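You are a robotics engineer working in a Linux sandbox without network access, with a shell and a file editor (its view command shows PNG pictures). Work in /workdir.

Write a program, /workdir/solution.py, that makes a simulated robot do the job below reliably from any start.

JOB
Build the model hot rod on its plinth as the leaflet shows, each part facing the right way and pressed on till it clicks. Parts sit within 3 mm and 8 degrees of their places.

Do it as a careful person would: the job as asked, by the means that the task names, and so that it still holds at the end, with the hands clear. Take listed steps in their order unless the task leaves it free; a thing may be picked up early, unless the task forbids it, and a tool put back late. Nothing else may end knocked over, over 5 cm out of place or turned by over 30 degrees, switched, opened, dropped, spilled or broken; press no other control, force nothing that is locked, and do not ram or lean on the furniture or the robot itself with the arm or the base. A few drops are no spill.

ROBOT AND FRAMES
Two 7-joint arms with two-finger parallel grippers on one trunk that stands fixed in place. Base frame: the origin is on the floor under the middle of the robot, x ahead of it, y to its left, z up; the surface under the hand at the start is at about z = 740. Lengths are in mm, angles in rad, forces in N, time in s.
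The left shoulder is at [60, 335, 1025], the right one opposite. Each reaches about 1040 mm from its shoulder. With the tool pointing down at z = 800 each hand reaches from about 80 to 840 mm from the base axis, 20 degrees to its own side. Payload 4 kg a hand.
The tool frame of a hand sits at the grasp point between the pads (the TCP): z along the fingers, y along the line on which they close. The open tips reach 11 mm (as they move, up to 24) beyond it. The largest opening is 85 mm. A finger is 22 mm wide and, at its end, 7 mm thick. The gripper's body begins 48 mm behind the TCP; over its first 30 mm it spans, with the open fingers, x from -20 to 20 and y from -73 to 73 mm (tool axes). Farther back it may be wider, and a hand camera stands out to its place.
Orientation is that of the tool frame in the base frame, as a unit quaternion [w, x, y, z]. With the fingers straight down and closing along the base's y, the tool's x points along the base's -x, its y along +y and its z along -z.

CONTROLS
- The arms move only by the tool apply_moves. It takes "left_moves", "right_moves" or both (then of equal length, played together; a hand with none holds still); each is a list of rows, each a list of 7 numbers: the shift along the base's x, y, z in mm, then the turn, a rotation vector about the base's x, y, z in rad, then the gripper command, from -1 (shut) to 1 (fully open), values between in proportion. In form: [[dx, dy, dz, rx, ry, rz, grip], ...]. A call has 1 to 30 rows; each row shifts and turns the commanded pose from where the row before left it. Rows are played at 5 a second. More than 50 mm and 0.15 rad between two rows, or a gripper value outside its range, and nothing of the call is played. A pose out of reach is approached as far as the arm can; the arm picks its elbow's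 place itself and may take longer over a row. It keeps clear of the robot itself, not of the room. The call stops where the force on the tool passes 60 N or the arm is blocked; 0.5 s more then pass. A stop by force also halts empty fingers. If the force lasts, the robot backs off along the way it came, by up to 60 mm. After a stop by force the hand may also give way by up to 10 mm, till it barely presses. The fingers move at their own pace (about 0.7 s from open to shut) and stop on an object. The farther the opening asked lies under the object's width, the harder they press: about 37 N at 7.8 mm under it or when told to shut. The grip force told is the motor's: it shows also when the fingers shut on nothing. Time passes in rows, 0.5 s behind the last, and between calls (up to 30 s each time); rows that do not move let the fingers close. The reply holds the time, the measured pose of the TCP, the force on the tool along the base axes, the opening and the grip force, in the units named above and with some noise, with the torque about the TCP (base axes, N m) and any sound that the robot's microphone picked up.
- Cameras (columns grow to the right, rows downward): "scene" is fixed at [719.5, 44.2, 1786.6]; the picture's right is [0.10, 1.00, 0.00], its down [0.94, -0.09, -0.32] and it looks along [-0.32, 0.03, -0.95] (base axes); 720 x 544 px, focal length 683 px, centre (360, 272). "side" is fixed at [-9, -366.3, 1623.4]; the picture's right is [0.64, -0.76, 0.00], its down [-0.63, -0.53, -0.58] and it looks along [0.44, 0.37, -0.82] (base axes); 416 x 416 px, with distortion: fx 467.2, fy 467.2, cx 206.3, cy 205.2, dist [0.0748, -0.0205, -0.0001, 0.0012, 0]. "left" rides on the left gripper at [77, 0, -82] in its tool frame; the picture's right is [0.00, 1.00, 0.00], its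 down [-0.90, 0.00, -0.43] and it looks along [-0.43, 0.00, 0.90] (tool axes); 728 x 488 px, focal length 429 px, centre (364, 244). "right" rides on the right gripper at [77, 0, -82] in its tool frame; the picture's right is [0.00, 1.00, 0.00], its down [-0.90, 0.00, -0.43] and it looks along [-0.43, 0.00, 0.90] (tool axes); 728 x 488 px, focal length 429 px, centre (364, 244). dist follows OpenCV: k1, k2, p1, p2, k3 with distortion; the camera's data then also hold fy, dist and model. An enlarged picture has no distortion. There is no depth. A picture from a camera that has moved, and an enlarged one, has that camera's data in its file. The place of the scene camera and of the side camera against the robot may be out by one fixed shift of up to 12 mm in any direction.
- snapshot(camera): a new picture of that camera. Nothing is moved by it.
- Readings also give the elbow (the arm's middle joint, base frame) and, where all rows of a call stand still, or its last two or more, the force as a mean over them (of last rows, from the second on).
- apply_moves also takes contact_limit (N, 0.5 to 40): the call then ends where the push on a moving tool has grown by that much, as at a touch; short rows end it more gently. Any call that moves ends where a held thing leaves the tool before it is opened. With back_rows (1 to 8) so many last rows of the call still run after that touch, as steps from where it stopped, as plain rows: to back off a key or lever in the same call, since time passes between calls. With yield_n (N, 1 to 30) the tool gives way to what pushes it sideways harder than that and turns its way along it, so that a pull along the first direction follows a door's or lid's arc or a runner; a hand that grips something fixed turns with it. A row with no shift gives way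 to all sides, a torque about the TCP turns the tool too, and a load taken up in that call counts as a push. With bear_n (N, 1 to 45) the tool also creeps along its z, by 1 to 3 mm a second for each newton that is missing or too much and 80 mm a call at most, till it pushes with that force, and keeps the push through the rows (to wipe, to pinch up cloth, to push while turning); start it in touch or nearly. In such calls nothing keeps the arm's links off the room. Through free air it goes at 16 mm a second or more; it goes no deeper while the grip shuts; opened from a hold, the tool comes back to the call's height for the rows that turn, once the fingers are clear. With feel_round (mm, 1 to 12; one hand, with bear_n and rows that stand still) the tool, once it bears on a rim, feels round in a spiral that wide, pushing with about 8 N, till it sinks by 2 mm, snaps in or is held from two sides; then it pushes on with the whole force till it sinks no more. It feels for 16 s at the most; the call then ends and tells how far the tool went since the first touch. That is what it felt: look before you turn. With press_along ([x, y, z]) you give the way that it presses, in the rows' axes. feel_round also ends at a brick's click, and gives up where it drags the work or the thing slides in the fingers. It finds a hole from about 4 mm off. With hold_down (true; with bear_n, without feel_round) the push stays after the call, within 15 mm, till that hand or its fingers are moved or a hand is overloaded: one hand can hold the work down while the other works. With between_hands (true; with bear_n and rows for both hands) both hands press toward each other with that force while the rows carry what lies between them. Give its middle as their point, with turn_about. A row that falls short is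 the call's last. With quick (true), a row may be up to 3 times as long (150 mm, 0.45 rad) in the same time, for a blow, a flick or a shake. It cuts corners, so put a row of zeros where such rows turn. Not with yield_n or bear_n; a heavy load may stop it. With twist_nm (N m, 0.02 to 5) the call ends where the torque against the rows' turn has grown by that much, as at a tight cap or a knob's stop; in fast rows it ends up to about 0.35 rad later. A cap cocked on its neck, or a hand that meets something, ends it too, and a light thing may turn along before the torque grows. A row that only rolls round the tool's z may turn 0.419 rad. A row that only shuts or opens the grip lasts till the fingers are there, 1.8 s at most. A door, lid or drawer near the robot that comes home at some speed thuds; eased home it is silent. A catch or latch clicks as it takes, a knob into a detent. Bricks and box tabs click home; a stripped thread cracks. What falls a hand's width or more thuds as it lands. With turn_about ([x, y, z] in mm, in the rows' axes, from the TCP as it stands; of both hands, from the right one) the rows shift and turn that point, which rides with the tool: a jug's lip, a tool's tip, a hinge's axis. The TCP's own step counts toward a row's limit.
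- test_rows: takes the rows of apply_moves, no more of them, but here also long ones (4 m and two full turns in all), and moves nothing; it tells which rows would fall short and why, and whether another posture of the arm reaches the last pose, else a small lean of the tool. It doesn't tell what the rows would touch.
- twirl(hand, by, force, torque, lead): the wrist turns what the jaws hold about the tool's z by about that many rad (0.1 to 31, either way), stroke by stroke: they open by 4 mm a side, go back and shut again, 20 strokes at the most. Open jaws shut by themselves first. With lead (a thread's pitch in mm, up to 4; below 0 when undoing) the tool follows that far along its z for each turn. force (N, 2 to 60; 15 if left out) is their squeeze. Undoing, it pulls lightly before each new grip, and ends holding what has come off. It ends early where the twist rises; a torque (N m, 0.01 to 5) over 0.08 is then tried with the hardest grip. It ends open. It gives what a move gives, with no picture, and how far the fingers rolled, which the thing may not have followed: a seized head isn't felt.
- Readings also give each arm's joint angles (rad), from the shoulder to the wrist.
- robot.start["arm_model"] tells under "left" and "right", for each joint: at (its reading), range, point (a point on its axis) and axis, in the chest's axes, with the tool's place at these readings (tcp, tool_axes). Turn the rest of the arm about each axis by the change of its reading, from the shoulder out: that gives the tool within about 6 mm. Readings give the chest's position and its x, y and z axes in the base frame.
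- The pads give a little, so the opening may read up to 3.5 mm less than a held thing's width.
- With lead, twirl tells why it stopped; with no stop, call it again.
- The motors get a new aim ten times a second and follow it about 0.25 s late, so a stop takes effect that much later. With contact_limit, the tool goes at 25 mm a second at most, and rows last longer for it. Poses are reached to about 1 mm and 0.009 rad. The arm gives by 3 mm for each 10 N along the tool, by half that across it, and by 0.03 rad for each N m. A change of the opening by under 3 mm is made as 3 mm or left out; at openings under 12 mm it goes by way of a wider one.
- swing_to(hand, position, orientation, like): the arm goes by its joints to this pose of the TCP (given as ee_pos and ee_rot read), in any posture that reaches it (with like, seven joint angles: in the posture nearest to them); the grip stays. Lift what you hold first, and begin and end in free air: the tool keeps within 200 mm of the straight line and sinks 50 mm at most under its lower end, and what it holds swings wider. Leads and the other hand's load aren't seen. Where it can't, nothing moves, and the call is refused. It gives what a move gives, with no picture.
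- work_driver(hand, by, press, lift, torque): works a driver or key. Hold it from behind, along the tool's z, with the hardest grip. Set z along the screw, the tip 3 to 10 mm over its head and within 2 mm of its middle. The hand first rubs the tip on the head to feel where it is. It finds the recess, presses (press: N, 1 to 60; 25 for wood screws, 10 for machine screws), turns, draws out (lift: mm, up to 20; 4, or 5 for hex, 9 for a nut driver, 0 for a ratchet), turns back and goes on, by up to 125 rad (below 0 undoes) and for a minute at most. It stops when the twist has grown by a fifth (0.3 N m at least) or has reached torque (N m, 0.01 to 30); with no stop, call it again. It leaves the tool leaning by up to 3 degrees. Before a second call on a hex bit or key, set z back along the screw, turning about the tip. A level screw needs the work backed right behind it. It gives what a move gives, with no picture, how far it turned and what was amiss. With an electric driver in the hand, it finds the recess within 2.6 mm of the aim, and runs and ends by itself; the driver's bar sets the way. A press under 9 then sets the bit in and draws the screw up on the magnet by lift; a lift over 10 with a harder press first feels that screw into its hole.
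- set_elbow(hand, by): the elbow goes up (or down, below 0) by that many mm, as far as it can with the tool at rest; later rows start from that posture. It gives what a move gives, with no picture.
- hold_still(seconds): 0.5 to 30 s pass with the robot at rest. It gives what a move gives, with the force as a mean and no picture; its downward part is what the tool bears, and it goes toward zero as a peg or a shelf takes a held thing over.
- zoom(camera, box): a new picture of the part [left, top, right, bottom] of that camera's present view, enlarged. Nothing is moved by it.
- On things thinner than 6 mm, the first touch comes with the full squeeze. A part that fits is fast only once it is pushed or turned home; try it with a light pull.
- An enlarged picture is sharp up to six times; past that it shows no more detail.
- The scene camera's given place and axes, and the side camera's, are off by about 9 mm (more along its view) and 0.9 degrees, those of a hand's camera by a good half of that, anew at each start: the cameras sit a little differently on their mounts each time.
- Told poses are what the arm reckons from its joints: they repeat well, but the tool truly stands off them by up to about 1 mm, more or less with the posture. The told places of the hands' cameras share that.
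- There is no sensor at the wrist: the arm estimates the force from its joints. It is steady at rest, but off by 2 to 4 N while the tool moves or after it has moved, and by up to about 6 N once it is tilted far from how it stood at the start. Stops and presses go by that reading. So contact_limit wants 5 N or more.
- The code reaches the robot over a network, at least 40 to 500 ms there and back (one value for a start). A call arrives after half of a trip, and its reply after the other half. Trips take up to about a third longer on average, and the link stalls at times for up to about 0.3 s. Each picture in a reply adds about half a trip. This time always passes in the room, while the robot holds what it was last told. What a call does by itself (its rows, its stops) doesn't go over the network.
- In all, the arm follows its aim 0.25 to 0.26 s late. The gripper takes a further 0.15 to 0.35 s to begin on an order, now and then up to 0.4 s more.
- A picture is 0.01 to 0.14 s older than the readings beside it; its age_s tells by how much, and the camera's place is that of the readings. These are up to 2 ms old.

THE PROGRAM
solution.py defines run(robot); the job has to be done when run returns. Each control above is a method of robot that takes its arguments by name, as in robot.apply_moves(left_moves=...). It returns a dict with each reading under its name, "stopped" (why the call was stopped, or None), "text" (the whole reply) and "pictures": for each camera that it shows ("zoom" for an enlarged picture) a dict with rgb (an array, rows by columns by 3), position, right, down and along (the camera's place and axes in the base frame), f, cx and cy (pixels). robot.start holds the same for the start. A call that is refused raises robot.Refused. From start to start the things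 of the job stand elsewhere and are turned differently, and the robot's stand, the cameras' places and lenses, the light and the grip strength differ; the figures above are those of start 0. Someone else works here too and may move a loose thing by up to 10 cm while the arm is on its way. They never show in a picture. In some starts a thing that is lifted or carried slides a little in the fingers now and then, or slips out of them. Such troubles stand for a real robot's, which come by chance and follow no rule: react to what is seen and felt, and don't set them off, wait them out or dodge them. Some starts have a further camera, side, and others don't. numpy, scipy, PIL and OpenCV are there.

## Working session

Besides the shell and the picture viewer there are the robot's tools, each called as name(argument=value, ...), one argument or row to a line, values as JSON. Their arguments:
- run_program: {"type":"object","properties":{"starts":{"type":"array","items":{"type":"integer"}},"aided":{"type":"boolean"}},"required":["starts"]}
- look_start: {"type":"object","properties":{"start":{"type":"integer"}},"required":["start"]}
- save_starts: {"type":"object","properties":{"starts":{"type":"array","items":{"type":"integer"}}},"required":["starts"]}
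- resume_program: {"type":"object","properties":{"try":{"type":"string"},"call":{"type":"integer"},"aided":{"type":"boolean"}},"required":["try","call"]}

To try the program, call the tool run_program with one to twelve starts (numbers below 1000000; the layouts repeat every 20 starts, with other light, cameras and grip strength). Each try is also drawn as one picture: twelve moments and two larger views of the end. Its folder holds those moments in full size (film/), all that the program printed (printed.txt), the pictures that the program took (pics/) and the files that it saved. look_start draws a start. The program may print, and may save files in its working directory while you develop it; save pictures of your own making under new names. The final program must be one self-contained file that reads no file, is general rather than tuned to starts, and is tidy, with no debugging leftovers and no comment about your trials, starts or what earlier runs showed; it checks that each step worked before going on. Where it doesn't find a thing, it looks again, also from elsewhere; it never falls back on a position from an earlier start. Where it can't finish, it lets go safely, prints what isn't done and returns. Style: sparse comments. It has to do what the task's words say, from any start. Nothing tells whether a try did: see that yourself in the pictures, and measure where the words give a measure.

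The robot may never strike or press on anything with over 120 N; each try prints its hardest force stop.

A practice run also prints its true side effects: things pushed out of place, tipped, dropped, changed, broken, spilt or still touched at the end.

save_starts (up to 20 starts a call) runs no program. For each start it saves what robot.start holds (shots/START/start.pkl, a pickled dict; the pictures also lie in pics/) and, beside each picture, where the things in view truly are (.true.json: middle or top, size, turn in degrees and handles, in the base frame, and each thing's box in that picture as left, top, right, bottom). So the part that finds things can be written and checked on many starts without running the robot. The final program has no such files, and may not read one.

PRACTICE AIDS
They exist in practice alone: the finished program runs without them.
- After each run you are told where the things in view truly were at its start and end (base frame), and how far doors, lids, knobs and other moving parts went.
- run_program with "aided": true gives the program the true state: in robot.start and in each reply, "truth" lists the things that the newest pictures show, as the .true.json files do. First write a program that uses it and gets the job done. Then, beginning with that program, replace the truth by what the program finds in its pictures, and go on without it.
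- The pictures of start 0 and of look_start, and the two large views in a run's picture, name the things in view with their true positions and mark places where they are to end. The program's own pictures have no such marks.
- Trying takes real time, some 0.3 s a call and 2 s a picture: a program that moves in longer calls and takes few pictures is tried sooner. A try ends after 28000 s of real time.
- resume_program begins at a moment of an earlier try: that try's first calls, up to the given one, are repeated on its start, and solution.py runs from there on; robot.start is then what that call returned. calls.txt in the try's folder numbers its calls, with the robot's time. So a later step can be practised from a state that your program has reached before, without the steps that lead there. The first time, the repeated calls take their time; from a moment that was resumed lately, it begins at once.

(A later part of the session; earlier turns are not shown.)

```bash
cd /workdir && cat src/a_geometry.py src/b_kit.py src/b_parts.py
```

```text
"""Builds the model hot rod on its plinth, in the order of the leaflet.

Every part is modelled as a union of convex pieces. The hand cameras are calibrated on the
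chassis, parts are located by fitting their edges to several pictures, and a part that lies
the wrong way up is turned over on the table. Lengths are in mm; poses are 4x4.
"""
import itertools
import re
from contextlib import suppress
from copy import copy
from functools import cached_property, lru_cache

import cv2
import numpy as np
from scipy.sparse import csr_matrix
from scipy.sparse.csgraph import dijkstra
from scipy.spatial import ConvexHull, cKDTree
from scipy.spatial.transform import Rotation

X, Y, Z = np.eye(3)
HANDS = ('left', 'right')


# ---------------------------------------------------------------- geometry

def unit(v):
    v = np.asarray(v, float)
    return v / np.maximum(np.linalg.norm(v, axis=-1, keepdims=True), 1e-12)


def turn(vector):
    return cv2.Rodrigues(np.asarray(vector, float))[0]


def turn_vector(R):
    return Rotation.from_matrix(R).as_rotvec()


def pose(p=(0, 0, 0), R=np.eye(3)):
    T = np.eye(4)
    T[:3, :3], T[:3, 3] = R, p
    return T


def inverse(T):
    return pose(-T[:3, :3].T @ T[:3, 3], T[:3, :3].T)


def apply(T, points):
    return np.asarray(points, float) @ T[:3, :3].T + T[:3, 3]


def shifted(T, by):
    return pose(T[:3, 3] + by, T[:3, :3])


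def nudged(T, step, pivot):
    """T shifted by step[:3] and turned by step[3:] about the pivot, in the outer frame."""
    R = turn(step[3:])
    return pose(pivot + step[:3] - R @ pivot, R) @ T


def gap(A, B, point=(0, 0, 0)):
    """Distance at a point of the body, and angle, between two of its poses."""
    cos = (np.trace(A[:3, :3].T @ B[:3, :3]) - 1) / 2
    return np.linalg.norm(apply(A, point) - apply(B, point)), np.arccos(np.clip(cos, -1, 1))


def frame(z, y):
    """Axes with this z, and a y as near to the given one as can be."""
    z = unit(z)
    x = unit(np.cross(y, z))
    return np.stack([x, np.cross(z, x), z], axis=-1)


def across(v):
    return unit(np.cross(v, X if abs(v[0]) < 0.8 * np.linalg.norm(v) else Y))


def sphere_points(n):
    k = np.arange(n) + 0.5
    z, a = 1 - 2 * k / n, np.pi * (1 + 5 ** 0.5) * k
    return np.c_[np.sqrt(1 - z * z) * np.cos(a), np.sqrt(1 - z * z) * np.sin(a), z]


def box(x, y, z):
    """Corners of a box; a single number stands for the span from -it to +it."""
    spans = [(-s, s) if np.isscalar(s) else s for s in (x, y, z)]
    return np.array(list(itertools.product(*spans)), float)


def circle(centre, axis, radius, n=16):
    u = across(axis)
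    a = np.arange(n)[:, None] * 2 * np.pi / n
    return np.asarray(centre) + radius * (np.cos(a) * u + np.sin(a) * np.cross(unit(axis), u))


def lathe(origin, axis, profile, n=16):
    return np.vstack([circle(np.asarray(origin) + at * unit(axis), axis, r, n) for at, r in profile])


def rod(a, b, radius, n=16):
    axis = np.subtract(b, a)
    return lathe(a, axis, [(0, radius), (np.linalg.norm(axis), radius)], n)


def tube(path, radius, n=12):
    """Convex pieces of a pipe with mitred bends."""
    path = np.asarray(path, float)
    way = unit(np.diff(path, axis=0))
    mitres = unit(np.vstack([way[:1], way[:-1] + way[1:], way[-1:]]))
    pieces = []
    for k, along in enumerate(way):
        ring = circle((0, 0, 0), along, radius, n)
        pieces.append(np.vstack([path[j] + ring - np.outer(ring @ mitres[j] / (along @ mitres[j]), along)
                                 for j in (k, k + 1)]))
    return pieces


def mirrored(points):
    """The points (x, y, z) together with (x, -y, z)."""
    points = np.asarray(points, float)
    return np.vstack([points, points * [1, -1, 1]])


def peg(x, y, z, half_x, half_y):
    return np.vstack([box(half_x, half_y, (0, 4.1)), box(half_x - 0.9, half_y - 0.9, (4.1, 5))]) + [x, y, z]


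def panel(x, y, z):
    """The corners, in order, of a box that is flat in one of its spans."""
    corners = box(x, y, z)
    flat = np.ptp(corners, axis=0).argmin()
    return corners.reshape(2, 2, 2, 3).take(0, flat).reshape(4, 3)[[0, 1, 3, 2]]


def socket(half_x, half_y):
    return 'any', panel(half_x, half_y, 0)


class Solid:
    """A union of convex pieces, each given by its corner points."""

    def __init__(self, pieces):
        self.pieces = [np.asarray(p, float) for p in pieces]
        self.hulls = [ConvexHull(p) for p in self.pieces]
        planes = [h.equations[np.unique(h.equations.round(3) + 0.0, axis=0, return_index=True)[1]]
                  for h in self.hulls]
        self.planes = [p.astype(np.float32) for p in planes]
        self.all_planes = np.vstack(self.planes)
        self.starts = np.cumsum([0] + [len(p) for p in planes[:-1]])
        self.corners = np.vstack(self.pieces)
        self.low, self.high = self.corners.min(0), self.corners.max(0)
        self.centre = (self.low + self.high) / 2
        self.radius = np.linalg.norm(self.corners - self.centre, axis=1).max()
        self.middles = np.array([(p.min(0) + p.max(0)) / 2 for p in self.pieces])
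        self.radii = np.array([np.linalg.norm(p - m, axis=1).max() for p, m in zip(self.pieces, self.middles)])
        self.opaque = np.ones(len(self.pieces), bool)

    @cached_property
    def outermost(self):
        return self.corners[ConvexHull(self.corners).vertices]

    def piece_distances(self, points):
        """For each piece and point, how far outside the point is (below 0 inside)."""
        heights = self.all_planes[:, :3] @ np.asarray(points, np.float32).T + self.all_planes[:, 3:]
        return np.maximum.reduceat(heights, self.starts, axis=0)

    def distance(self, points):
        return self.piece_distances(points).min(0)

    def hides(self, points, eye, skin=0.12):
        """Whether the solid stands between each point and the eye."""
        rays = eye - points
        to_middles = self.middles - eye
        reach = to_middles @ unit(rays).T
        near = self.opaque[:, None] & ((to_middles ** 2).sum(1)[:, None] - reach ** 2 < self.radii[:, None] ** 2)
        hidden = np.zeros(len(points), bool)
        starts, rays = points.astype(np.float32), rays.astype(np.float32)
        for planes, candidates in zip(self.planes, near):
            k = np.flatnonzero(candidates & ~hidden)
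            if len(k):
                slope = planes[:, :3] @ rays[k].T + 1e-9
                t = -(planes[:, :3] @ starts[k].T + planes[:, 3:] + skin) / slope
                enter = np.where(slope < 0, t, 0).max(0, initial=0)
                hidden[k] = enter < np.where(slope > 0, t, 1).min(0, initial=1)
        return hidden

    def spans(self, points, way):
        """Where the lines through the points along a way first enter and last leave the solid."""
        first, last = np.full(len(points), np.inf), np.full(len(points), -np.inf)
        for planes in self.planes:
            slope = planes[:, :3] @ way + 1e-9
            t = -(points @ planes[:, :3].T + planes[:, 3]) / slope
            enter, leave = t[:, slope < 0].max(1), t[:, slope > 0].min(1)
            hit = enter < leave
            first[hit], last[hit] = np.minimum(first, enter)[hit], np.maximum(last, leave)[hit]
        return first, last

    def hull_edges(self):
        """(piece, corner, corner, normal, normal) for each edge of each piece."""
        for i, h in enumerate(self.hulls):
            normals = h.equations[:, :3]
            for f, k in zip(*np.nonzero(h.neighbors > np.arange(len(normals))[:, None])):
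                g = h.neighbors[f, k]
                if normals[f] @ normals[g] < 0.9995:
                    a, b = np.delete(h.simplices[f], k)
                    yield i, a, b, normals[f], normals[g]

    def surface(self, step):
        """Evenly spread points of the outer surface, their normals and their pieces."""
        points, normals, owners = [], [], []
        for i, (h, corners) in enumerate(zip(self.hulls, self.pieces)):
            triangles = corners[h.simplices]
            sides = triangles[:, 1:] - triangles[:, :1]
            area = np.linalg.norm(np.cross(sides[:, 0], sides[:, 1]), axis=1) / 2
            n = int(area.sum() / step ** 2 * 5) + 8
            rng = np.random.default_rng(i)
            f = rng.choice(len(area), n, p=area / area.sum())
            uv = rng.random((n, 2))
            uv = np.where(uv.sum(1, keepdims=True) > 1, 1 - uv, uv)
            points.append(triangles[f, 0] + np.einsum('nk,nkj->nj', uv, sides[f]))
            normals.append(h.equations[f, :3])
            owners.append(np.full(n, i))
        points, normals, owners = np.vstack(points), np.vstack(normals), np.concatenate(owners)
        keep = thinned(points, step)
        keep = keep[self.distance(points[keep] + 0.1 * normals[keep]) > 0]
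        return points[keep], normals[keep], owners[keep]


def thinned(points, step):
    cells = np.floor(points / step).astype(np.int64) + 2 ** 19
    return np.unique(cells @ [2 ** 40, 2 ** 20, 1], return_index=True)[1]


class Shape(Solid):
    """A solid with paint, and with points along the edges that a picture can show."""

    def __init__(self, painted, decals=(), step=1.5):
        super().__init__([piece for _, piece in painted])
        self.paints = np.array([paint for paint, _ in painted], object)
        self.step, self.opaque = step, self.paints != 'glass'
        outlines = [outline for _, outline in decals]
        self.nodes = np.vstack([self.corners, *outlines])
        first = np.cumsum([0] + [len(p) for p in self.pieces])
        edges = [(first[i] + a, first[i] + b, i, n, m) for i, a, b, n, m in self.hull_edges()]
        at = first[-1]
        for outline in outlines:
            edges += [(at + k, at + (k + 1) % len(outline), -1, X, -X) for k in range(len(outline))]
            at += len(outline)
        a, b, owner, n1, n2 = (np.array(v) for v in zip(*edges))
        length = np.linalg.norm(self.nodes[b] - self.nodes[a], axis=1)
        count = np.maximum(np.round(length / step), 1).astype(int)
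        k = np.repeat(np.arange(len(a)), count)
        t = (np.concatenate([np.arange(c) for c in count]) + 0.5) / count[k]
        points = self.nodes[a[k]] * (1 - t[:, None]) + self.nodes[b[k]] * t[:, None]
        tangents = unit(self.nodes[b[k]] - self.nodes[a[k]])
        crease = (n1[k] * n2[k]).sum(1) < np.cos(0.6)
        keep = (self.piece_distances(points)[self.opaque].min(0) > -0.1) & (self.opaque[owner[k]] | (owner[k] < 0))
        keep &= ~(crease & self.is_seam(points, tangents) & (owner[k] >= 0))
        k = k[keep]
        self.edge_points, self.tangents, self.crease = points[keep], tangents[keep], crease[keep]
        self.faces, self.lengths, self.edge_owner = (n1[k], n2[k]), (length / count)[k], owner[k]
        self.anchors = a[k], b[k], t[keep]
        self.spots, self.spot_normals, owners = self.surface(1.3 * step)
        self.spot_paints = self.paints[owners]
        for paint, outline in decals:
            if paint:
                normal = unit(np.cross(outline[1] - outline[0], outline[2] - outline[0]))
                slab = Solid([np.vstack([outline - 0.3 * normal, outline + 0.3 * normal])])
                self.spot_paints[slab.distance(self.spots) < 0] = paint

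    def is_seam(self, points, tangents):
        """Where two pieces of one paint meet flush, or a pipe goes on, there is no edge to see."""
        u = unit(np.cross(tangents, [0.53, 0.71, 0.46]))
        v = np.cross(tangents, u)
        inside = np.array([self.piece_distances(points + 0.2 * (np.cos(a) * u + np.sin(a) * v)) < 0
                           for a in np.arange(12) * np.pi / 6]) & self.opaque[:, None]
        touched, filled = inside.any(0), inside.any(1).sum(0)
        paints = sum(touched[self.paints == paint].any(0).astype(int) for paint in set(self.paints))
        return (filled == 12) | ((touched.sum(0) > 1) & (abs(filled - 6) <= 1) & (paints == 1))

    def seen_edges(self, eye):
        """Indices of the edge points that show from the eye (given in the shape's frame)."""
        rays = eye - self.edge_points
        a, b = ((rays * n).sum(1) > 0 for n in self.faces)
        k = np.flatnonzero((a != b) | (self.crease & a))
        k = k[abs((unit(rays[k]) * self.tangents[k]).sum(1)) < 0.96]
        return k[~self.hides(self.edge_points[k], eye)]

    def seen_spots(self, eye):
        """Indices of the surface points that show from the eye, and the area that each stands for."""
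        facing = (unit(eye - self.spots) * self.spot_normals).sum(1)
        k = np.flatnonzero(facing > 0.1)
        k = k[~self.hides(self.spots[k], eye)]
        return k, facing[k] * (1.15 * self.step) ** 2


class Assembly(Shape):
    """Shapes, each in its place, as one."""

    def __init__(self, placed):
        Solid.__init__(self, [apply(T, piece) for shape, T in placed for piece in shape.pieces])
        self.edge_points = np.vstack([apply(T, shape.edge_points) for shape, T in placed])
        self.tangents = np.vstack([shape.tangents @ T[:3, :3].T for shape, T in placed])
        self.faces = [np.vstack([shape.faces[k] @ T[:3, :3].T for shape, T in placed]) for k in (0, 1)]
        for name in ('crease', 'lengths', 'opaque'):
            setattr(self, name, np.concatenate([getattr(shape, name) for shape, _ in placed]))


# ---------------------------------------------------------------- the kit
# The car's nose points along -x. A part's origin is the middle of its socket's mouth.

TABLE, BOARD, DECK = 740.0, 8.0, 49.0
FRONT_AXLE, REAR_AXLE = (-88, 36, 37.9), (76, 33, 42.9)
HOLD_DOWN_SPOTS = [(x, 15, DECK) for x in range(-98, 99, 14)] + [(x, y, 15.6) for x in (-125, 124) for y in (0, 30)]


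def chassis_shape():
    pieces = [('wood', box(134.5, 61.6, (0, 15.6))), ('frame', box((-110.5, 108.5), 17.1, (45, DECK)))]
    pieces += [('steel', peg(x, 0, DECK, a, b)) for x, a, b in (
        (-104, 2.5, 6), (-87, 2.5, 8), (-48, 10, 5), (26, 14, 8), (73, 2.5, 10), (97, 4, 6))]
    pieces += [('black', rod((x, 0, 15.6), (x, 0, 45), 5.9)) for x in (-50, 40)]
    for (x, y, z), radius, end, paint in ((FRONT_AXLE, 2.6, 44.7, 'steel'), (REAR_AXLE, 4.1, 51.5, 'frame')):
        pieces.append((paint, rod((x, 2.7 - y, z), (x, y - 2.7, z), radius)))
        for out in (Y, -Y):
            pieces += [('steel', lathe((x, 0, z), out, [(y - 2.7, 6.4), (y, 6.4)])),
                       ('steel', lathe((x, 0, z), out, [(y, 2.25), (end - 0.9, 2.25), (end, 1.35)]))]
    for s in (1, -1):
        pieces += [('frame', box((-111.6, 109.6), (s * 17.1, s * 22.65), (41.1, 48.35))),
                   ('frame', box((-65.8, -30.2), (s * 22.65, s * 36.9), (43.9, DECK))),
                   ('steel', peg(-48, s * 31, DECK, 9, 2.45))]
    return Shape(pieces, step=2.5)


def stand_shape():
    lean = turn(0.535 * Y)
    cells = [(None, panel(0, (y - 100, y), (z, z + 88)) @ lean.T) for y in (200, 100, 0, -100) for z in (14, 102, 190)]
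    return Shape([('white', box((0, 3), 210, (3, 309)) @ lean.T)], cells, step=8)


CHASSIS, STAND = chassis_shape(), stand_shape()
MAT = Shape([('wood', box(99.6, 119.6, (0, BOARD)))], step=5)
RACK = Shape([('wood', box(25.6, 81.6, (0, BOARD)))], step=5)


def wheel_model(radius, width):
    """The hole is at z = 0, the whitewall at z = width."""
    tyre = lathe((0, 0, 0), Z, [(0, radius - 2.6), (2.6, radius), (width - 2.6, radius), (width, radius - 2.6)], 32)
    inner = [('yellow', circle((0, 0, 0), Z, 0.59 * radius, 24)), ('any', circle((0, 0, 0), Z, 2.6, 12))]
    outer = [(paint, circle((0, 0, width), Z, share * radius, 24)) for paint, share in (('white', 0.78), ('hub', 0.59))]
    return [('black', tyre)], inner + outer


def engine_model():
    length, waist, knee, top = 20.0, 12.0, 15.0, 30.1
    vee = mirrored([(x, y, z) for x in (-length, length) for y, z in ((waist, knee), (20.3, 23.4), (12.0, top))])
    bell = mirrored([(x, y, z) for x, y, span in ((length, 11.4, (1.4, 22.6)), (30.7, 6.1, (2.5, 12.3))) for z in span])
    cover = box(17.5, 3.3, 1.1) @ turn(-0.73 * X).T + [0, 16.8, 27.6]
    pulley = lathe((0, 0, 12.3), X, [(x, 6.8) for x in (-24.4, -21.1)])
    return [('orange', box(length, waist, (0, knee))), ('orange', vee), ('steel', bell), ('black', pulley),
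            ('steel', cover), ('steel', cover * [1, -1, 1]), ('steel', peg(0, 0, top, 6.9, 4.0))], [socket(10.3, 5.3)]


def blower_model():
    length, width, top, shaft, belt = 14.7, 9.9, 14.7, 8.0, -20.9
    ribs = [(None, panel((x - 0.6, x + 0.6), (y, y), (2.2, 14.4))) for x in np.arange(-3, 4) * 4.0 for y in (width, -width)]
    return [('steel', box(length, width, (0, top))), ('steel', peg(0, 0, top, 6.0, 3.0)),
            ('steel', rod((-length, 0, shaft), (belt, 0, shaft), 2.9)),
            ('black', rod((-24.2, 0, shaft), (belt, 0, shaft), 6.4))], [socket(7.3, 4.4)] + ribs


def scoop_model():
    foot, front, rear, wide, slim = 7.5, -15.2, 12.9, 13.0, 7.3
    hood = mirrored([(front, wide, foot), (front, wide, 17.8), (-1.9, 11.9, 17.3), (rear, slim, 10.7), (rear, slim, foot)])
    holes = [('red', circle((front, y * 7.9, 13.0), X, 3.6, 12)) for y in (-1, 0, 1)]
    return [('blue', box((-8.9, 10.7), 7.7, (0, foot))), ('blue', hood)], [socket(6.3, 3.3)] + holes


def radiator_model():
    depth, width, top = 6.0, 17.0, 41.9
    shell = mirrored([(x, y, z) for x in (-depth, depth) for y, z in ((width, 0), (width, 34.1), (14.1, 38.9), (5.1, top))])
    grille = 'grille', panel((-depth, -depth), 13.1, (7.1, 34.0))
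    return [('brass', shell), ('steel', rod((0, 0, top), (0, 0, 44.6), 2.4))], [socket(2.8, 8.4), grille]


def lamps_model():
    spread, bar = 22.0, np.array([0.2, 0, 9.8])
    lamp = lathe((0, spread, 15.6), X, [(-5.2, 7.0), (-2.2, 6.6), (2.2, 5.4), (5.2, 2.3)])
    return [('steel', box(5.85, 10.8, (0, 11.5))), ('steel', rod(bar - spread * Y, bar + spread * Y, 1.5, 10)),
            ('any', lamp), ('any', lamp * [1, -1, 1])], [socket(2.9, 6.3)]


def exhaust_model():
    """The pipes bend toward -y."""
    top, root, bore = 9.5, 1.0, 3.1
    path = np.array([(0, root, top), (0, root, 18.9), (0, -6.9, 29.1)])
    places = (np.arange(4)[:, None] - 3 / 2) * 8.4 * X
    pipes = [('white', piece + at) for piece in tube(path, bore, 10) for at in places]
    mouths = [('black', circle(path[2] + at, path[2] - path[1], 2.3, 10)) for at in places]
    return [('white', box(16.9, 5.9, (0, top)))] + pipes, [socket(9.3, 2.8)] + mouths


def body_model():
    front, dash, back, rear, inner, outer, floor, dash_top = -37.6, -26.0, 35.0, 38.0, 25.6, 28.6, 8.5, 30.4
    wall, seat = box((dash, back), (inner, outer), (floor, 28.2)), peg(14, 25 / 2, floor, 5, 4)
    pieces = [('red', piece) for piece in (
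        box((front, rear), outer, (0, floor)), box((front, dash), outer, (floor, dash_top)),
        box((back, rear), outer, (floor, 32.2)), wall, wall * [1, -1, 1])]
    pieces += [('steel', piece) for piece in (
        seat, seat * [1, -1, 1], peg(-17, -25 / 2, floor, 3, 3), peg(-32, 0, dash_top, 2, 12))]
    return pieces, [socket(14.3, 8.3), ('black', panel((dash, back), inner, (floor, floor)))]


def seat_model():
    width, front, back, rear, cushion, edge = 10.8, -12.5, 9.6, 17.2, 10.0, 2.2
    ball = np.vstack([circle(edge * np.sin(a) * X, X, edge * np.cos(a), 12) for a in np.radians([-90, -60, -30, 0, 30, 60, 90])])
    rest = (box((back + edge, rear - edge), width - edge, (7, 43.5 - edge))[:, None] + ball).reshape(-1, 3)
    seams = [(None, panel((front + 1, back - 1), (y, y + 4), (cushion, cushion))) for y in (-6, 2)]
    return [('cream', piece) for piece in (
        box((front, 11.7), width, (0, cushion)), box((11, rear), width, (0, 6.8)), rest,
        box((back - 0.9, back), 9.8, (cushion, 40.8)))], [socket(5.3, 4.3)] + seams


def column_model():
    top, hub = 10.4, np.array([4.7, 0, 36.7])
    ring = circle(hub, turn(0.44 * Y) @ Z, 10.0, 16)
    rim = tube(np.vstack([ring[-1:], ring, ring[:2]]), 1.4, 12)[1:-1]
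    return [('black', box(7.2, 6.8, (0, top))), ('steel', rod((0, 0, top), hub, 1.7, 10))] + [
        ('black', piece) for piece in rim], [socket(3.3, 3.3)]


def windscreen_model():
    """What shows of the chrome frame is the glint along its middle."""
    foot, width, height, corner = 7.4, 24.3, 31.2, 1.5
    side = np.array([(0, width, foot), (0, width, height - corner), (0, width - corner, height)])
    path = np.vstack([side, side[::-1] * [1, -1, 1]])
    faint = [('glass', piece) for piece in [box(1 / 2, width - 1, (foot, height - 1)), *tube(path, 3 / 2)]]
    return [('steel', piece) for piece in [box(5.4, 25.7, (0, foot)), *tube(path, 0.4)]] + faint, [socket(2.5, 12.3)]


def roll_bar_model():
    foot, width, height, bend, rung = 8.5, 20.1, 62.0, 8.6, 35.9
    side = np.array([(0, width, foot)] + [(0, width - bend * (1 - np.cos(a)), height - bend * (1 - np.sin(a)))
                                          for a in np.radians([0, 30, 60, 90])])
    hoop = tube(np.vstack([side, side[::-1] * [1, -1, 1]]), 2.5)
    return [('yellow', piece) for piece in (
        box(5.9, 23.9, (0, foot)), rod((0, -width, rung), (0, width, rung), 2.2, 12), *hoop)], [socket(2.8, 10.3)]


def tank_model():
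    axis, radius = 19.5, 12.0
    drum = mirrored(lathe((0, 0, axis), Y, [(18.1, radius), (20.2, 7.9), (21.2, 3.0)], 24))
    bands = [(None, circle((0, side * y, axis), Y, radius + 1 / 20, 24)) for side in (1, -1) for y in (8.9, 11.1)]
    return [('black', box(9.7, 12.8, (0, 9.9))), ('green', drum),
            ('steel', rod((0, 0, axis + radius), (0, 0, 34.6), 3.0))], [socket(4.3, 6.3)] + bands
```

```bash
cd /workdir && cat src/c_vision.py src/c_zcolour.py src/d_gripper.py src/e_arm.py
```

```text
# ---------------------------------------------------------------- pictures

def sample(image, uv):
    """The image at pixel positions of shape (rows, columns, 2); zero outside it."""
    return cv2.remap(image, np.ascontiguousarray(uv, np.float32), None, cv2.INTER_LINEAR)


def saturate(contrast):
    return contrast / (contrast + 0.035)


def contrast_along(field, normal):
    nx, ny = normal[:, :1], normal[:, 1:]
    return np.sqrt(np.maximum(field[..., 0] * (nx * nx - ny * ny) + field[..., 1] * 2 * nx * ny, 0))


class View:
    """A picture, the pose of its camera, and the solids that stand in the way in it."""

    def __init__(self, picture, correction=np.eye(4)):
        U, _, Vt = np.linalg.svd(np.array([picture[k] for k in ('right', 'down', 'along')], float).T)
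        self.told = pose(picture['position'], U @ Vt)
        self.T = self.told @ correction
        self.rgb, self.f = np.ascontiguousarray(picture['rgb']), picture['f']
        self.middle = np.array([picture['cx'], picture['cy']]) - 0.5
        self.size = np.array(self.rgb.shape[1::-1])
        self.blockers = []
        self.levels = {}

    @property
    def eye(self):
        return self.T[:3, 3]

    @cached_property
    def softened(self):
        return cv2.GaussianBlur(self.rgb, (0, 0), self.f / 430)

    @cached_property
    def wood(self):
        """The colour that the table has round each 16th pixel."""
        pixels = np.float32(self.softened[::16, ::16])
        warmth, green, _ = np.moveaxis(tints(pixels, self.hand.wood), -1, 0)
        weight = np.float32((abs(warmth) < 0.075) & (abs(green) < 0.04) & (self.free[::16, ::16] > 0))[..., None]
        spread = 25 * self.f / 16 / np.linalg.norm(self.on_level(self.size / 2, TABLE) - self.eye).clip(100, 600)
        sums = cv2.GaussianBlur(np.dstack([pixels * weight, weight]), (0, 0), spread)
        usual = self.hand.wood * np.median(pixels) / self.hand.wood.mean()
        return np.float32((sums[..., :3] + 0.02 * usual) / (sums[..., 3:] + 0.02))

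    def colours(self, uv):
        return tints(sample(self.softened, uv), sample(self.wood, np.clip(uv, 0, self.size - 17) / 16))

    def project(self, points):
        q = (points - self.eye) @ self.T[:3, :3]
        depth = np.maximum(q[..., 2], 1.0)
        return q[..., :2] * (self.f / depth)[..., None] + self.middle, depth

    def rays(self, uv):
        xy = (np.asarray(uv, float) - self.middle) / self.f
        return unit(np.concatenate([xy, np.ones_like(xy[..., :1])], -1) @ self.T[:3, :3].T)

    def on_level(self, uv, z):
        rays = self.rays(uv)
        return self.eye + rays * ((z - self.eye[2]) / np.minimum(rays[..., 2:], -1e-3))

    def shows(self, points, border=3):
        uv, _ = self.project(points)
        seen = ((uv > border) & (uv < self.size - 1 - border)).all(1)
        for solid, T in self.blockers:
            k, back = np.flatnonzero(seen), inverse(T)
            if len(k):
                seen[k] = ~solid.hides(apply(back, points[k]), apply(back, self.eye))
        return seen

    def behind(self, blockers):
        """The same view with more solids in the way."""
        view = copy(self)
        view.blockers = self.blockers + list(blockers)
        view.__dict__.pop('free', None)
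        return view

    @cached_property
    def free(self):
        """255 where no blocker is in the way."""
        free = np.full(self.rgb.shape[:2], 255, np.uint8)
        for solid, T in self.blockers:
            for piece in solid.pieces:
                uv, depth = self.project(apply(T, piece))
                if depth.min() > 15:
                    cv2.fillConvexPoly(free, cv2.convexHull(uv.astype(np.int32)), 0)
        return cv2.erode(free, np.ones((15, 15)))

    def edge_field(self, level):
        """Squared relative contrast at double its direction's angle, at 1 / 2**level of the size."""
        if level not in self.levels:
            image = self.rgb.astype(np.float32)
            for _ in range(level):
                image = cv2.pyrDown(image)
            image = cv2.GaussianBlur(image, (0, 0), 0.5 if level else 0.8)
            gx, gy = (cv2.Scharr(image, -1, *d, scale=1 / 32) for d in ((1, 0), (0, 1)))
            light = cv2.GaussianBlur(image.mean(2), (0, 0), 2.0) + 0.15 * image.mean() + 4
            field = np.dstack([(gx * gx - gy * gy).sum(2), 2 * (gx * gy).sum(2)])
            self.levels[level] = field / (light * light)[..., None]
        return self.levels[level]

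    def edge_lines(self, points, tangents):
        """Pixel, image normal, and the world direction (in px per mm) that moves the edge along it."""
        uv, depth = self.project(points)
        along = unit(self.project(points + 0.1 * tangents)[0] - uv)
        normal = np.stack([-along[..., 1], along[..., 0]], -1)
        lean = -(normal * (uv - self.middle)).sum(-1) / self.f
        way = np.concatenate([normal, lean[..., None]], -1) @ self.T[:3, :3].T
        return uv, normal, way * (self.f / depth)[..., None]


def stitched(tiles):
    """Two rows of two pictures as one, with their exposures evened out."""
    def ratio(a, b):
        return np.median((a.mean((1, 2)) + 1) / (b.mean((1, 2)) + 1))

    (a, b), (c, d) = tiles
    b = b * ratio(a[:, -2:], b[:, :2])
    c = c * ratio(a[-2:].swapaxes(0, 1), c[:2].swapaxes(0, 1))
    d = d * np.sqrt(ratio(c[:, -2:], d[:, :2]) * ratio(b[-2:].swapaxes(0, 1), d[:2].swapaxes(0, 1)))
    return np.vstack([np.hstack([a, b]), np.hstack([c, d])]).clip(0, 255).astype(np.uint8)


def visible_edges(view, shape, T):
    k = shape.seen_edges(apply(inverse(T), view.eye))
    return k[view.shows(apply(T, shape.edge_points[k]))]


def slide_onto(view, shape, T, reach):
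    """The shift of the shape across the line of sight, within reach, that suits the picture best."""
    k = visible_edges(view, shape, T)
    if len(k) < 10:
        return np.zeros(3)
    uv, normal, way = view.edge_lines(apply(T, shape.edge_points[k]), shape.tangents[k] @ T[:3, :3].T)
    scale = np.linalg.norm(way, axis=1).mean()
    level = int(np.clip(np.log2(reach * scale / 10), 0, 3))
    steps = np.arange(-np.ceil(reach * scale / 2 ** level), np.ceil(reach * scale / 2 ** level) + 1)
    shifts = np.stack(np.meshgrid(steps, steps), -1).reshape(-1, 2)
    field = sample(view.edge_field(level), uv[:, None] / 2 ** level + shifts)
    scores = shape.lengths[k] @ saturate(contrast_along(field, normal))
    return view.T[:3, :2] @ shifts[scores.argmax()] * 2 ** level / scale


class Matches:
    """The strongest image edges that lie within reach (mm) of each visible edge point of a shape."""

    def __init__(self, views, shape, T, reach, every=1):
        self.pivot = apply(T, shape.centre)
        found = [self.search(view, shape, T, reach, every) for view in views]
        self.index, self.ways, self.offsets, self.strengths, self.pixels = map(np.concatenate, zip(*found))
        self.lengths = shape.lengths[self.index] * every
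        arms = apply(T, shape.edge_points[self.index]) - self.pivot
        self.jacobian = np.hstack([self.ways, np.cross(arms, self.ways)]).astype(np.float32)

    @staticmethod
    def search(view, shape, T, reach, every):
        k = visible_edges(view, shape, T)[::every]
        if not len(k):
            return k, np.zeros((0, 3)), np.zeros((0, 3)), np.zeros((0, 3)), np.zeros(0)
        uv, normal, way = view.edge_lines(apply(T, shape.edge_points[k]), shape.tangents[k] @ T[:3, :3].T)
        scale = np.linalg.norm(way, axis=1, keepdims=True)
        span = max(1.5 * reach * scale.mean(), 3)
        level = int(np.clip(np.log2(span / 7), 0, 3))
        steps = np.arange(-np.ceil(span / 2 ** level) - 1, np.ceil(span / 2 ** level) + 2)
        field = sample(view.edge_field(level), uv[:, None] / 2 ** level + steps[:, None] * normal[:, None])
        contrast = contrast_along(field, normal)
        before, here, after = contrast[:, :-2], contrast[:, 1:-1], contrast[:, 2:]
        at = steps[1:-1] + np.clip(0.5 * (after - before) / np.maximum(2 * here - before - after, 1e-6), -1, 1)
        strength = np.where((here >= before) & (here > after), saturate(here), 0)
        best = np.arange(len(k))[:, None], np.argsort(-strength, axis=1)[:, :3]
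        return k, way / scale, np.float32(at[best] * 2 ** level / scale), strength[best], 2 ** level / scale[:, 0]

    def nearest(self, steps, width):
        """For each step of the pose and each point: the offset of the edge it suits best, and how well."""
        width = np.float32(np.hypot(width, 0.55 * self.pixels))[:, None]
        misses = self.offsets - (np.float32(steps) @ self.jacobian.T)[..., None]
        suits = self.strengths * np.exp(-0.5 * np.minimum((misses / width) ** 2, 60))
        return self.offsets[np.arange(len(self.index)), suits.argmax(-1)], suits.max(-1)

    def support(self):
        """How well each edge point is borne out by the picture, from 0 to 1."""
        return self.nearest(np.zeros(6), 0.3)[1]

    def information(self):
        return (self.jacobian.T * (self.lengths * self.support())) @ self.jacobian


def fit(views, shape, T, reaches=(3, 1.5, 0.8), stiffness=np.zeros((6, 6)), home=None, starts=24, every=1):
    """Moves the shape onto the pictures' edges, from several starts; stiffness (6x6) holds it to the pose home."""
    home = T if home is None else home
    scale = np.repeat([1, 0.6 * shape.radius], 3)
    draws = np.random.default_rng(0).normal(size=(starts, 6)) * (np.arange(starts) > 0)[:, None]
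    for reach in reaches:
        m = Matches(views, shape, T, reach, every)
        away = np.r_[apply(home, shape.centre) - m.pivot, turn_vector(home[:3, :3] @ T[:3, :3].T)]
        spread = np.linalg.inv(np.diag((2.5 * scale / reach) ** 2) + stiffness / 10)
        steps = draws[:starts if reach > 1 else 1] @ np.linalg.cholesky(spread).T
        products = (m.jacobian[:, :, None] * m.jacobian[:, None]).reshape(-1, 36)
        damping = np.diag(0.5 * scale ** 2)
        for width in reach * np.array([0.35, 0.3, 0.25, 0.2, 0.2]):
            offsets, suits = m.nearest(steps, width)
            w = np.float32(m.lengths * suits)
            H = (w @ products).reshape(-1, 6, 6) + stiffness + damping
            g = (w * offsets) @ m.jacobian + stiffness @ away + steps @ damping
            steps = np.linalg.solve(H, g[..., None])[..., 0]
        strain = np.einsum('ki,ij,kj->k', steps - away, stiffness, steps - away)
        T = nudged(T, steps[(m.nearest(steps, 0.2 * reach)[1] @ m.lengths - 0.5 * strain).argmax()], m.pivot)
    return T


def edge_support(views, shape, T):
    """Mean support of the shape's visible edges, and how many mm of them show."""
    m = Matches(views, shape, T, 0.8)
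    return m.lengths @ m.support() / max(m.lengths.sum(), 1.0), m.lengths.sum()


# Warmth, greenness and log brightness against the wood: mean, spread, and the cost of another colour.
PAINTS = {
    'wood': ((0, 0.005, -0.1), (0.025, 0.02, 0.6), 0),
    'steel': ((-0.135, -0.02, 0), (0.04, 0.025, 0.7), 0.1),
    'glass': ((-0.19, -0.01, 0), (0.06, 0.03, 0.6), 0.3),
    'black': ((-0.14, -0.025, -1.0), (0.06, 0.03, 0.4), 0.5),
    'grille': ((-0.12, -0.02, -0.5), (0.07, 0.03, 0.8), 0.6),
    'white': ((-0.125, -0.02, 0.3), (0.04, 0.02, 0.4), 0.5),
    'cream': ((-0.06, 0.01, 0.35), (0.035, 0.015, 0.4), 0.15),
    'orange': ((0.22, -0.04, -0.2), (0.08, 0.025, 0.6), 0.5),
    'blue': ((-0.42, -0.09, -0.1), (0.12, 0.04, 0.7), 0.5),
    'brass': ((0.2, 0.07, -0.3), (0.08, 0.025, 0.8), 0.5),
    'yellow': ((0.25, 0.11, -0.1), (0.09, 0.035, 0.6), 0.5),
    'green': ((-0.13, 0.17, -0.5), (0.08, 0.06, 0.6), 0.5),
    'red': ((0.35, -0.18, -0.8), (0.15, 0.07, 0.8), 0.5)}
COLOUR_WEIGHT = 0.12


def tints(rgb, wood):
    q = (rgb + np.float32(4)) / np.float32(wood + 4)
    total = q.sum(-1)
    return np.stack([(q[..., 0] - q[..., 2]) / total, 1.5 * q[..., 1] / total - 0.5, np.log(total / 3)], -1)


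def likeness(colours, paint):
    mean, spread, _ = PAINTS[paint]
    return np.exp(-0.5 * (((colours - np.float32(mean)) / np.float32(spread)) ** 2).sum(-1))


def paint_evidence(colours, paint):
    """From about 1 where the colours are those of the paint to below 0 where they are not."""
    if paint not in PAINTS:
        return np.zeros(colours.shape[:-1], np.float32)
    own, cost = likeness(colours, paint), PAINTS[paint][2]
    return (1 + cost) * own / (own + likeness(colours, 'wood') + 0.1) - cost


def paint_support(views, shape, T):
    """Mean evidence for the paints of the shape's visible faces, and how many square mm of them show."""
    total = area = 0.0
    for view in views:
        k, areas = shape.seen_spots(apply(inverse(T), view.eye))
        points = apply(T, shape.spots[k])
        seen = view.shows(points)
        if seen.any():
            paints, areas = shape.spot_paints[k[seen]], areas[seen]
            colours = view.colours(view.project(points[seen])[0][None])[0]
            total += sum(areas[paints == p] @ paint_evidence(colours[paints == p], p) for p in set(paints))
            area += areas.sum()
    return total / max(area, 1.0), area


# ---------------------------------------------------------------- the gripper

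DOWN = np.diag([-1.0, 1.0, -1.0])
CAMERA = pose((76.6, 0, -82.0), frame((-np.sin(0.4451), 0, np.cos(0.4451)), (-1, 0, 0)))


def tip_reach(opening):
    """How far beyond the TCP the finger tips stand at this opening."""
    return np.sqrt(57.5 ** 2 - (opening / 2 - 5.7) ** 2) - 33.0


def link(a, b, half_width, radius):
    return np.vstack([rod((-half_width, *p), (half_width, *p), radius, 8) for p in (a, b)])


@lru_cache(None)
def gripper(opening):
    """The hand as a solid in its tool frame; the two pads come first."""
    y, tip = opening / 2, tip_reach(opening)
    swing = 0.8 * (1 - opening / 85)
    knuckle, joint = (y + 7.5, tip - 44.5), (y + 25.5, tip - 51)
    crank = (30.6 + 31.7 * np.cos(swing - 0.117), -83.5 + 31.7 * np.sin(swing - 0.117))
    finger = [box(11, (y, y + 7.5), (tip - 37.5, tip)),
              box(7.5, (y + 7, y + 13), (tip - 38, tip - 5)),
              link(knuckle, joint, 13.5, 6.5),
              link(knuckle, (13.2, -77.5), 17, 6.5),
              link(joint, crank, 16, 6.5),
              link(crank, (30.6, -83.5), 7, 8)]
    body = [np.vstack([box(15, 22, (-49, -48)), box(20, 43, (-102, -78))]),
            lathe((0, 0, 0), Z, [(-100, 39), (-180, 39), (-215, 47), (-300, 47)], 12),
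            box((-57, -30), 19, (-123, -83)),
            np.vstack([box((64, 99), 18, (-118, -83)), box((35, 36), 6, (-130, -116))]),
            box((30, 77), 47, (-172, -133))]
    return Solid([piece * [1, side, 1] for piece in finger for side in (1, -1)] + body)


@lru_cache(None)
def fingers(opening):
    """What the hand's own camera can see of it."""
    return Solid(gripper(opening).pieces[:13])


def hand_spheres(opening):
    """Rows of x, y, z and radius that cover the hand."""
    y, tip = opening / 2, tip_reach(opening)
    sides = [(0, y + 6, tip - 9, 15), (0, y + 7, tip - 28, 16), (0, y + 16, tip - 48, 23),
             (0, 52, -74, 29), (55, 24, -152, 35)]
    return np.array([(x, s * y, z, r) for x, y, z, r in sides for s in (1, -1)] + [
        (0, 0, -72, 33), (0, 0, -120, 44), (0, 0, -170, 46), (-42, 0, -103, 30), (81, 0, -100, 29)])


# ---------------------------------------------------------------- the arms

def reading_pose(reading, hand):
    w, x, y, z = reading[hand + '_ee_rot']
    return pose(reading[hand + '_ee_pos'], Rotation.from_quat([x, y, z, w]).as_matrix())


class Arm:
    """Kinematics of one arm, for many postures at once."""

    def __init__(self, start, hand):
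        model = start['arm_model'][hand]
        chest = pose(start['chest position'], np.array(start['chest axes']).T)
        self.at, self.limits = np.array(model['at']), np.array(model['range'])[:, 1]
        self.lower = np.array(model['range'])[:, 0]
        self.points = apply(chest, model['point'])
        self.axes = unit(np.array(model['axis']) @ chest[:3, :3].T)
        self.tool = chest @ pose(model['tcp'], frame(*np.array(model['tool_axes'])[[2, 1]]))
        self.skews = np.cross(np.eye(3), self.axes[:, None])

    def forward(self, q):
        """Tool poses, and a point and the direction of each joint's axis."""
        angles = (np.atleast_2d(q) - self.at)[..., None, None]
        turns = np.eye(3) + np.sin(angles) * self.skews + (1 - np.cos(angles)) * (self.skews @ self.skews)
        n = len(angles)
        R, p = np.broadcast_to(np.eye(3), (n, 3, 3)), np.zeros((n, 3))
        points, axes = np.empty((n, 7, 3)), np.empty((n, 7, 3))
        for j in range(7):
            points[:, j], axes[:, j] = R @ self.points[j] + p, R @ self.axes[j]
            R = R @ turns[:, j]
            p = points[:, j] - R @ self.points[j]
        T = np.tile(np.eye(4), (n, 1, 1))
        T[:, :3, :3], T[:, :3, 3] = R @ self.tool[:3, :3], R @ self.tool[:3, 3] + p
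        return T, points, axes

    def margin(self, q):
        """How far the joint nearest to its end is from it."""
        return np.minimum(self.limits - q, q - self.lower).min(-1)

    def solve(self, goals, q, rounds=25, ease=0.0):
        """Postures near the seeds q that reach the goals, and whether they do."""
        q = np.array(q, float)
        for k in range(rounds + 1):
            T, points, axes = self.forward(q)
            twist = Rotation.from_matrix(goals[..., :3, :3] @ T[:, :3, :3].transpose(0, 2, 1)).as_rotvec()
            error = np.c_[(goals[..., :3, 3] - T[:, :3, 3]) / 300, twist]
            if k == rounds or (not ease and abs(error).max() < 1e-3):
                return q, np.linalg.norm(error, axis=1) < 6e-3
            Jt = np.concatenate([np.cross(axes, T[:, None, :3, 3] - points) / 300, axes], 2)
            J = Jt.transpose(0, 2, 1)
            back = Jt @ np.linalg.inv(J @ Jt + 2e-3 * np.eye(6))
            drift = ease * self.easing(q) if k < rounds - 4 else np.zeros_like(q)
            step = drift + (back @ (error - (J @ drift[..., None])[..., 0])[..., None])[..., 0]
            q += step / np.maximum(1, abs(step).max(1, keepdims=True) / 0.5)
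            q = np.clip(q, self.lower + 0.02, self.limits - 0.02)

    def easing(self, q):
        """The way out of the joints' ends and toward an upright elbow."""
        push = np.maximum(0.6 - (q - self.lower), 0) - np.maximum(0.6 - (self.limits - q), 0)
        push[:, 2] -= 0.15 * q[:, 2]
        return push
```

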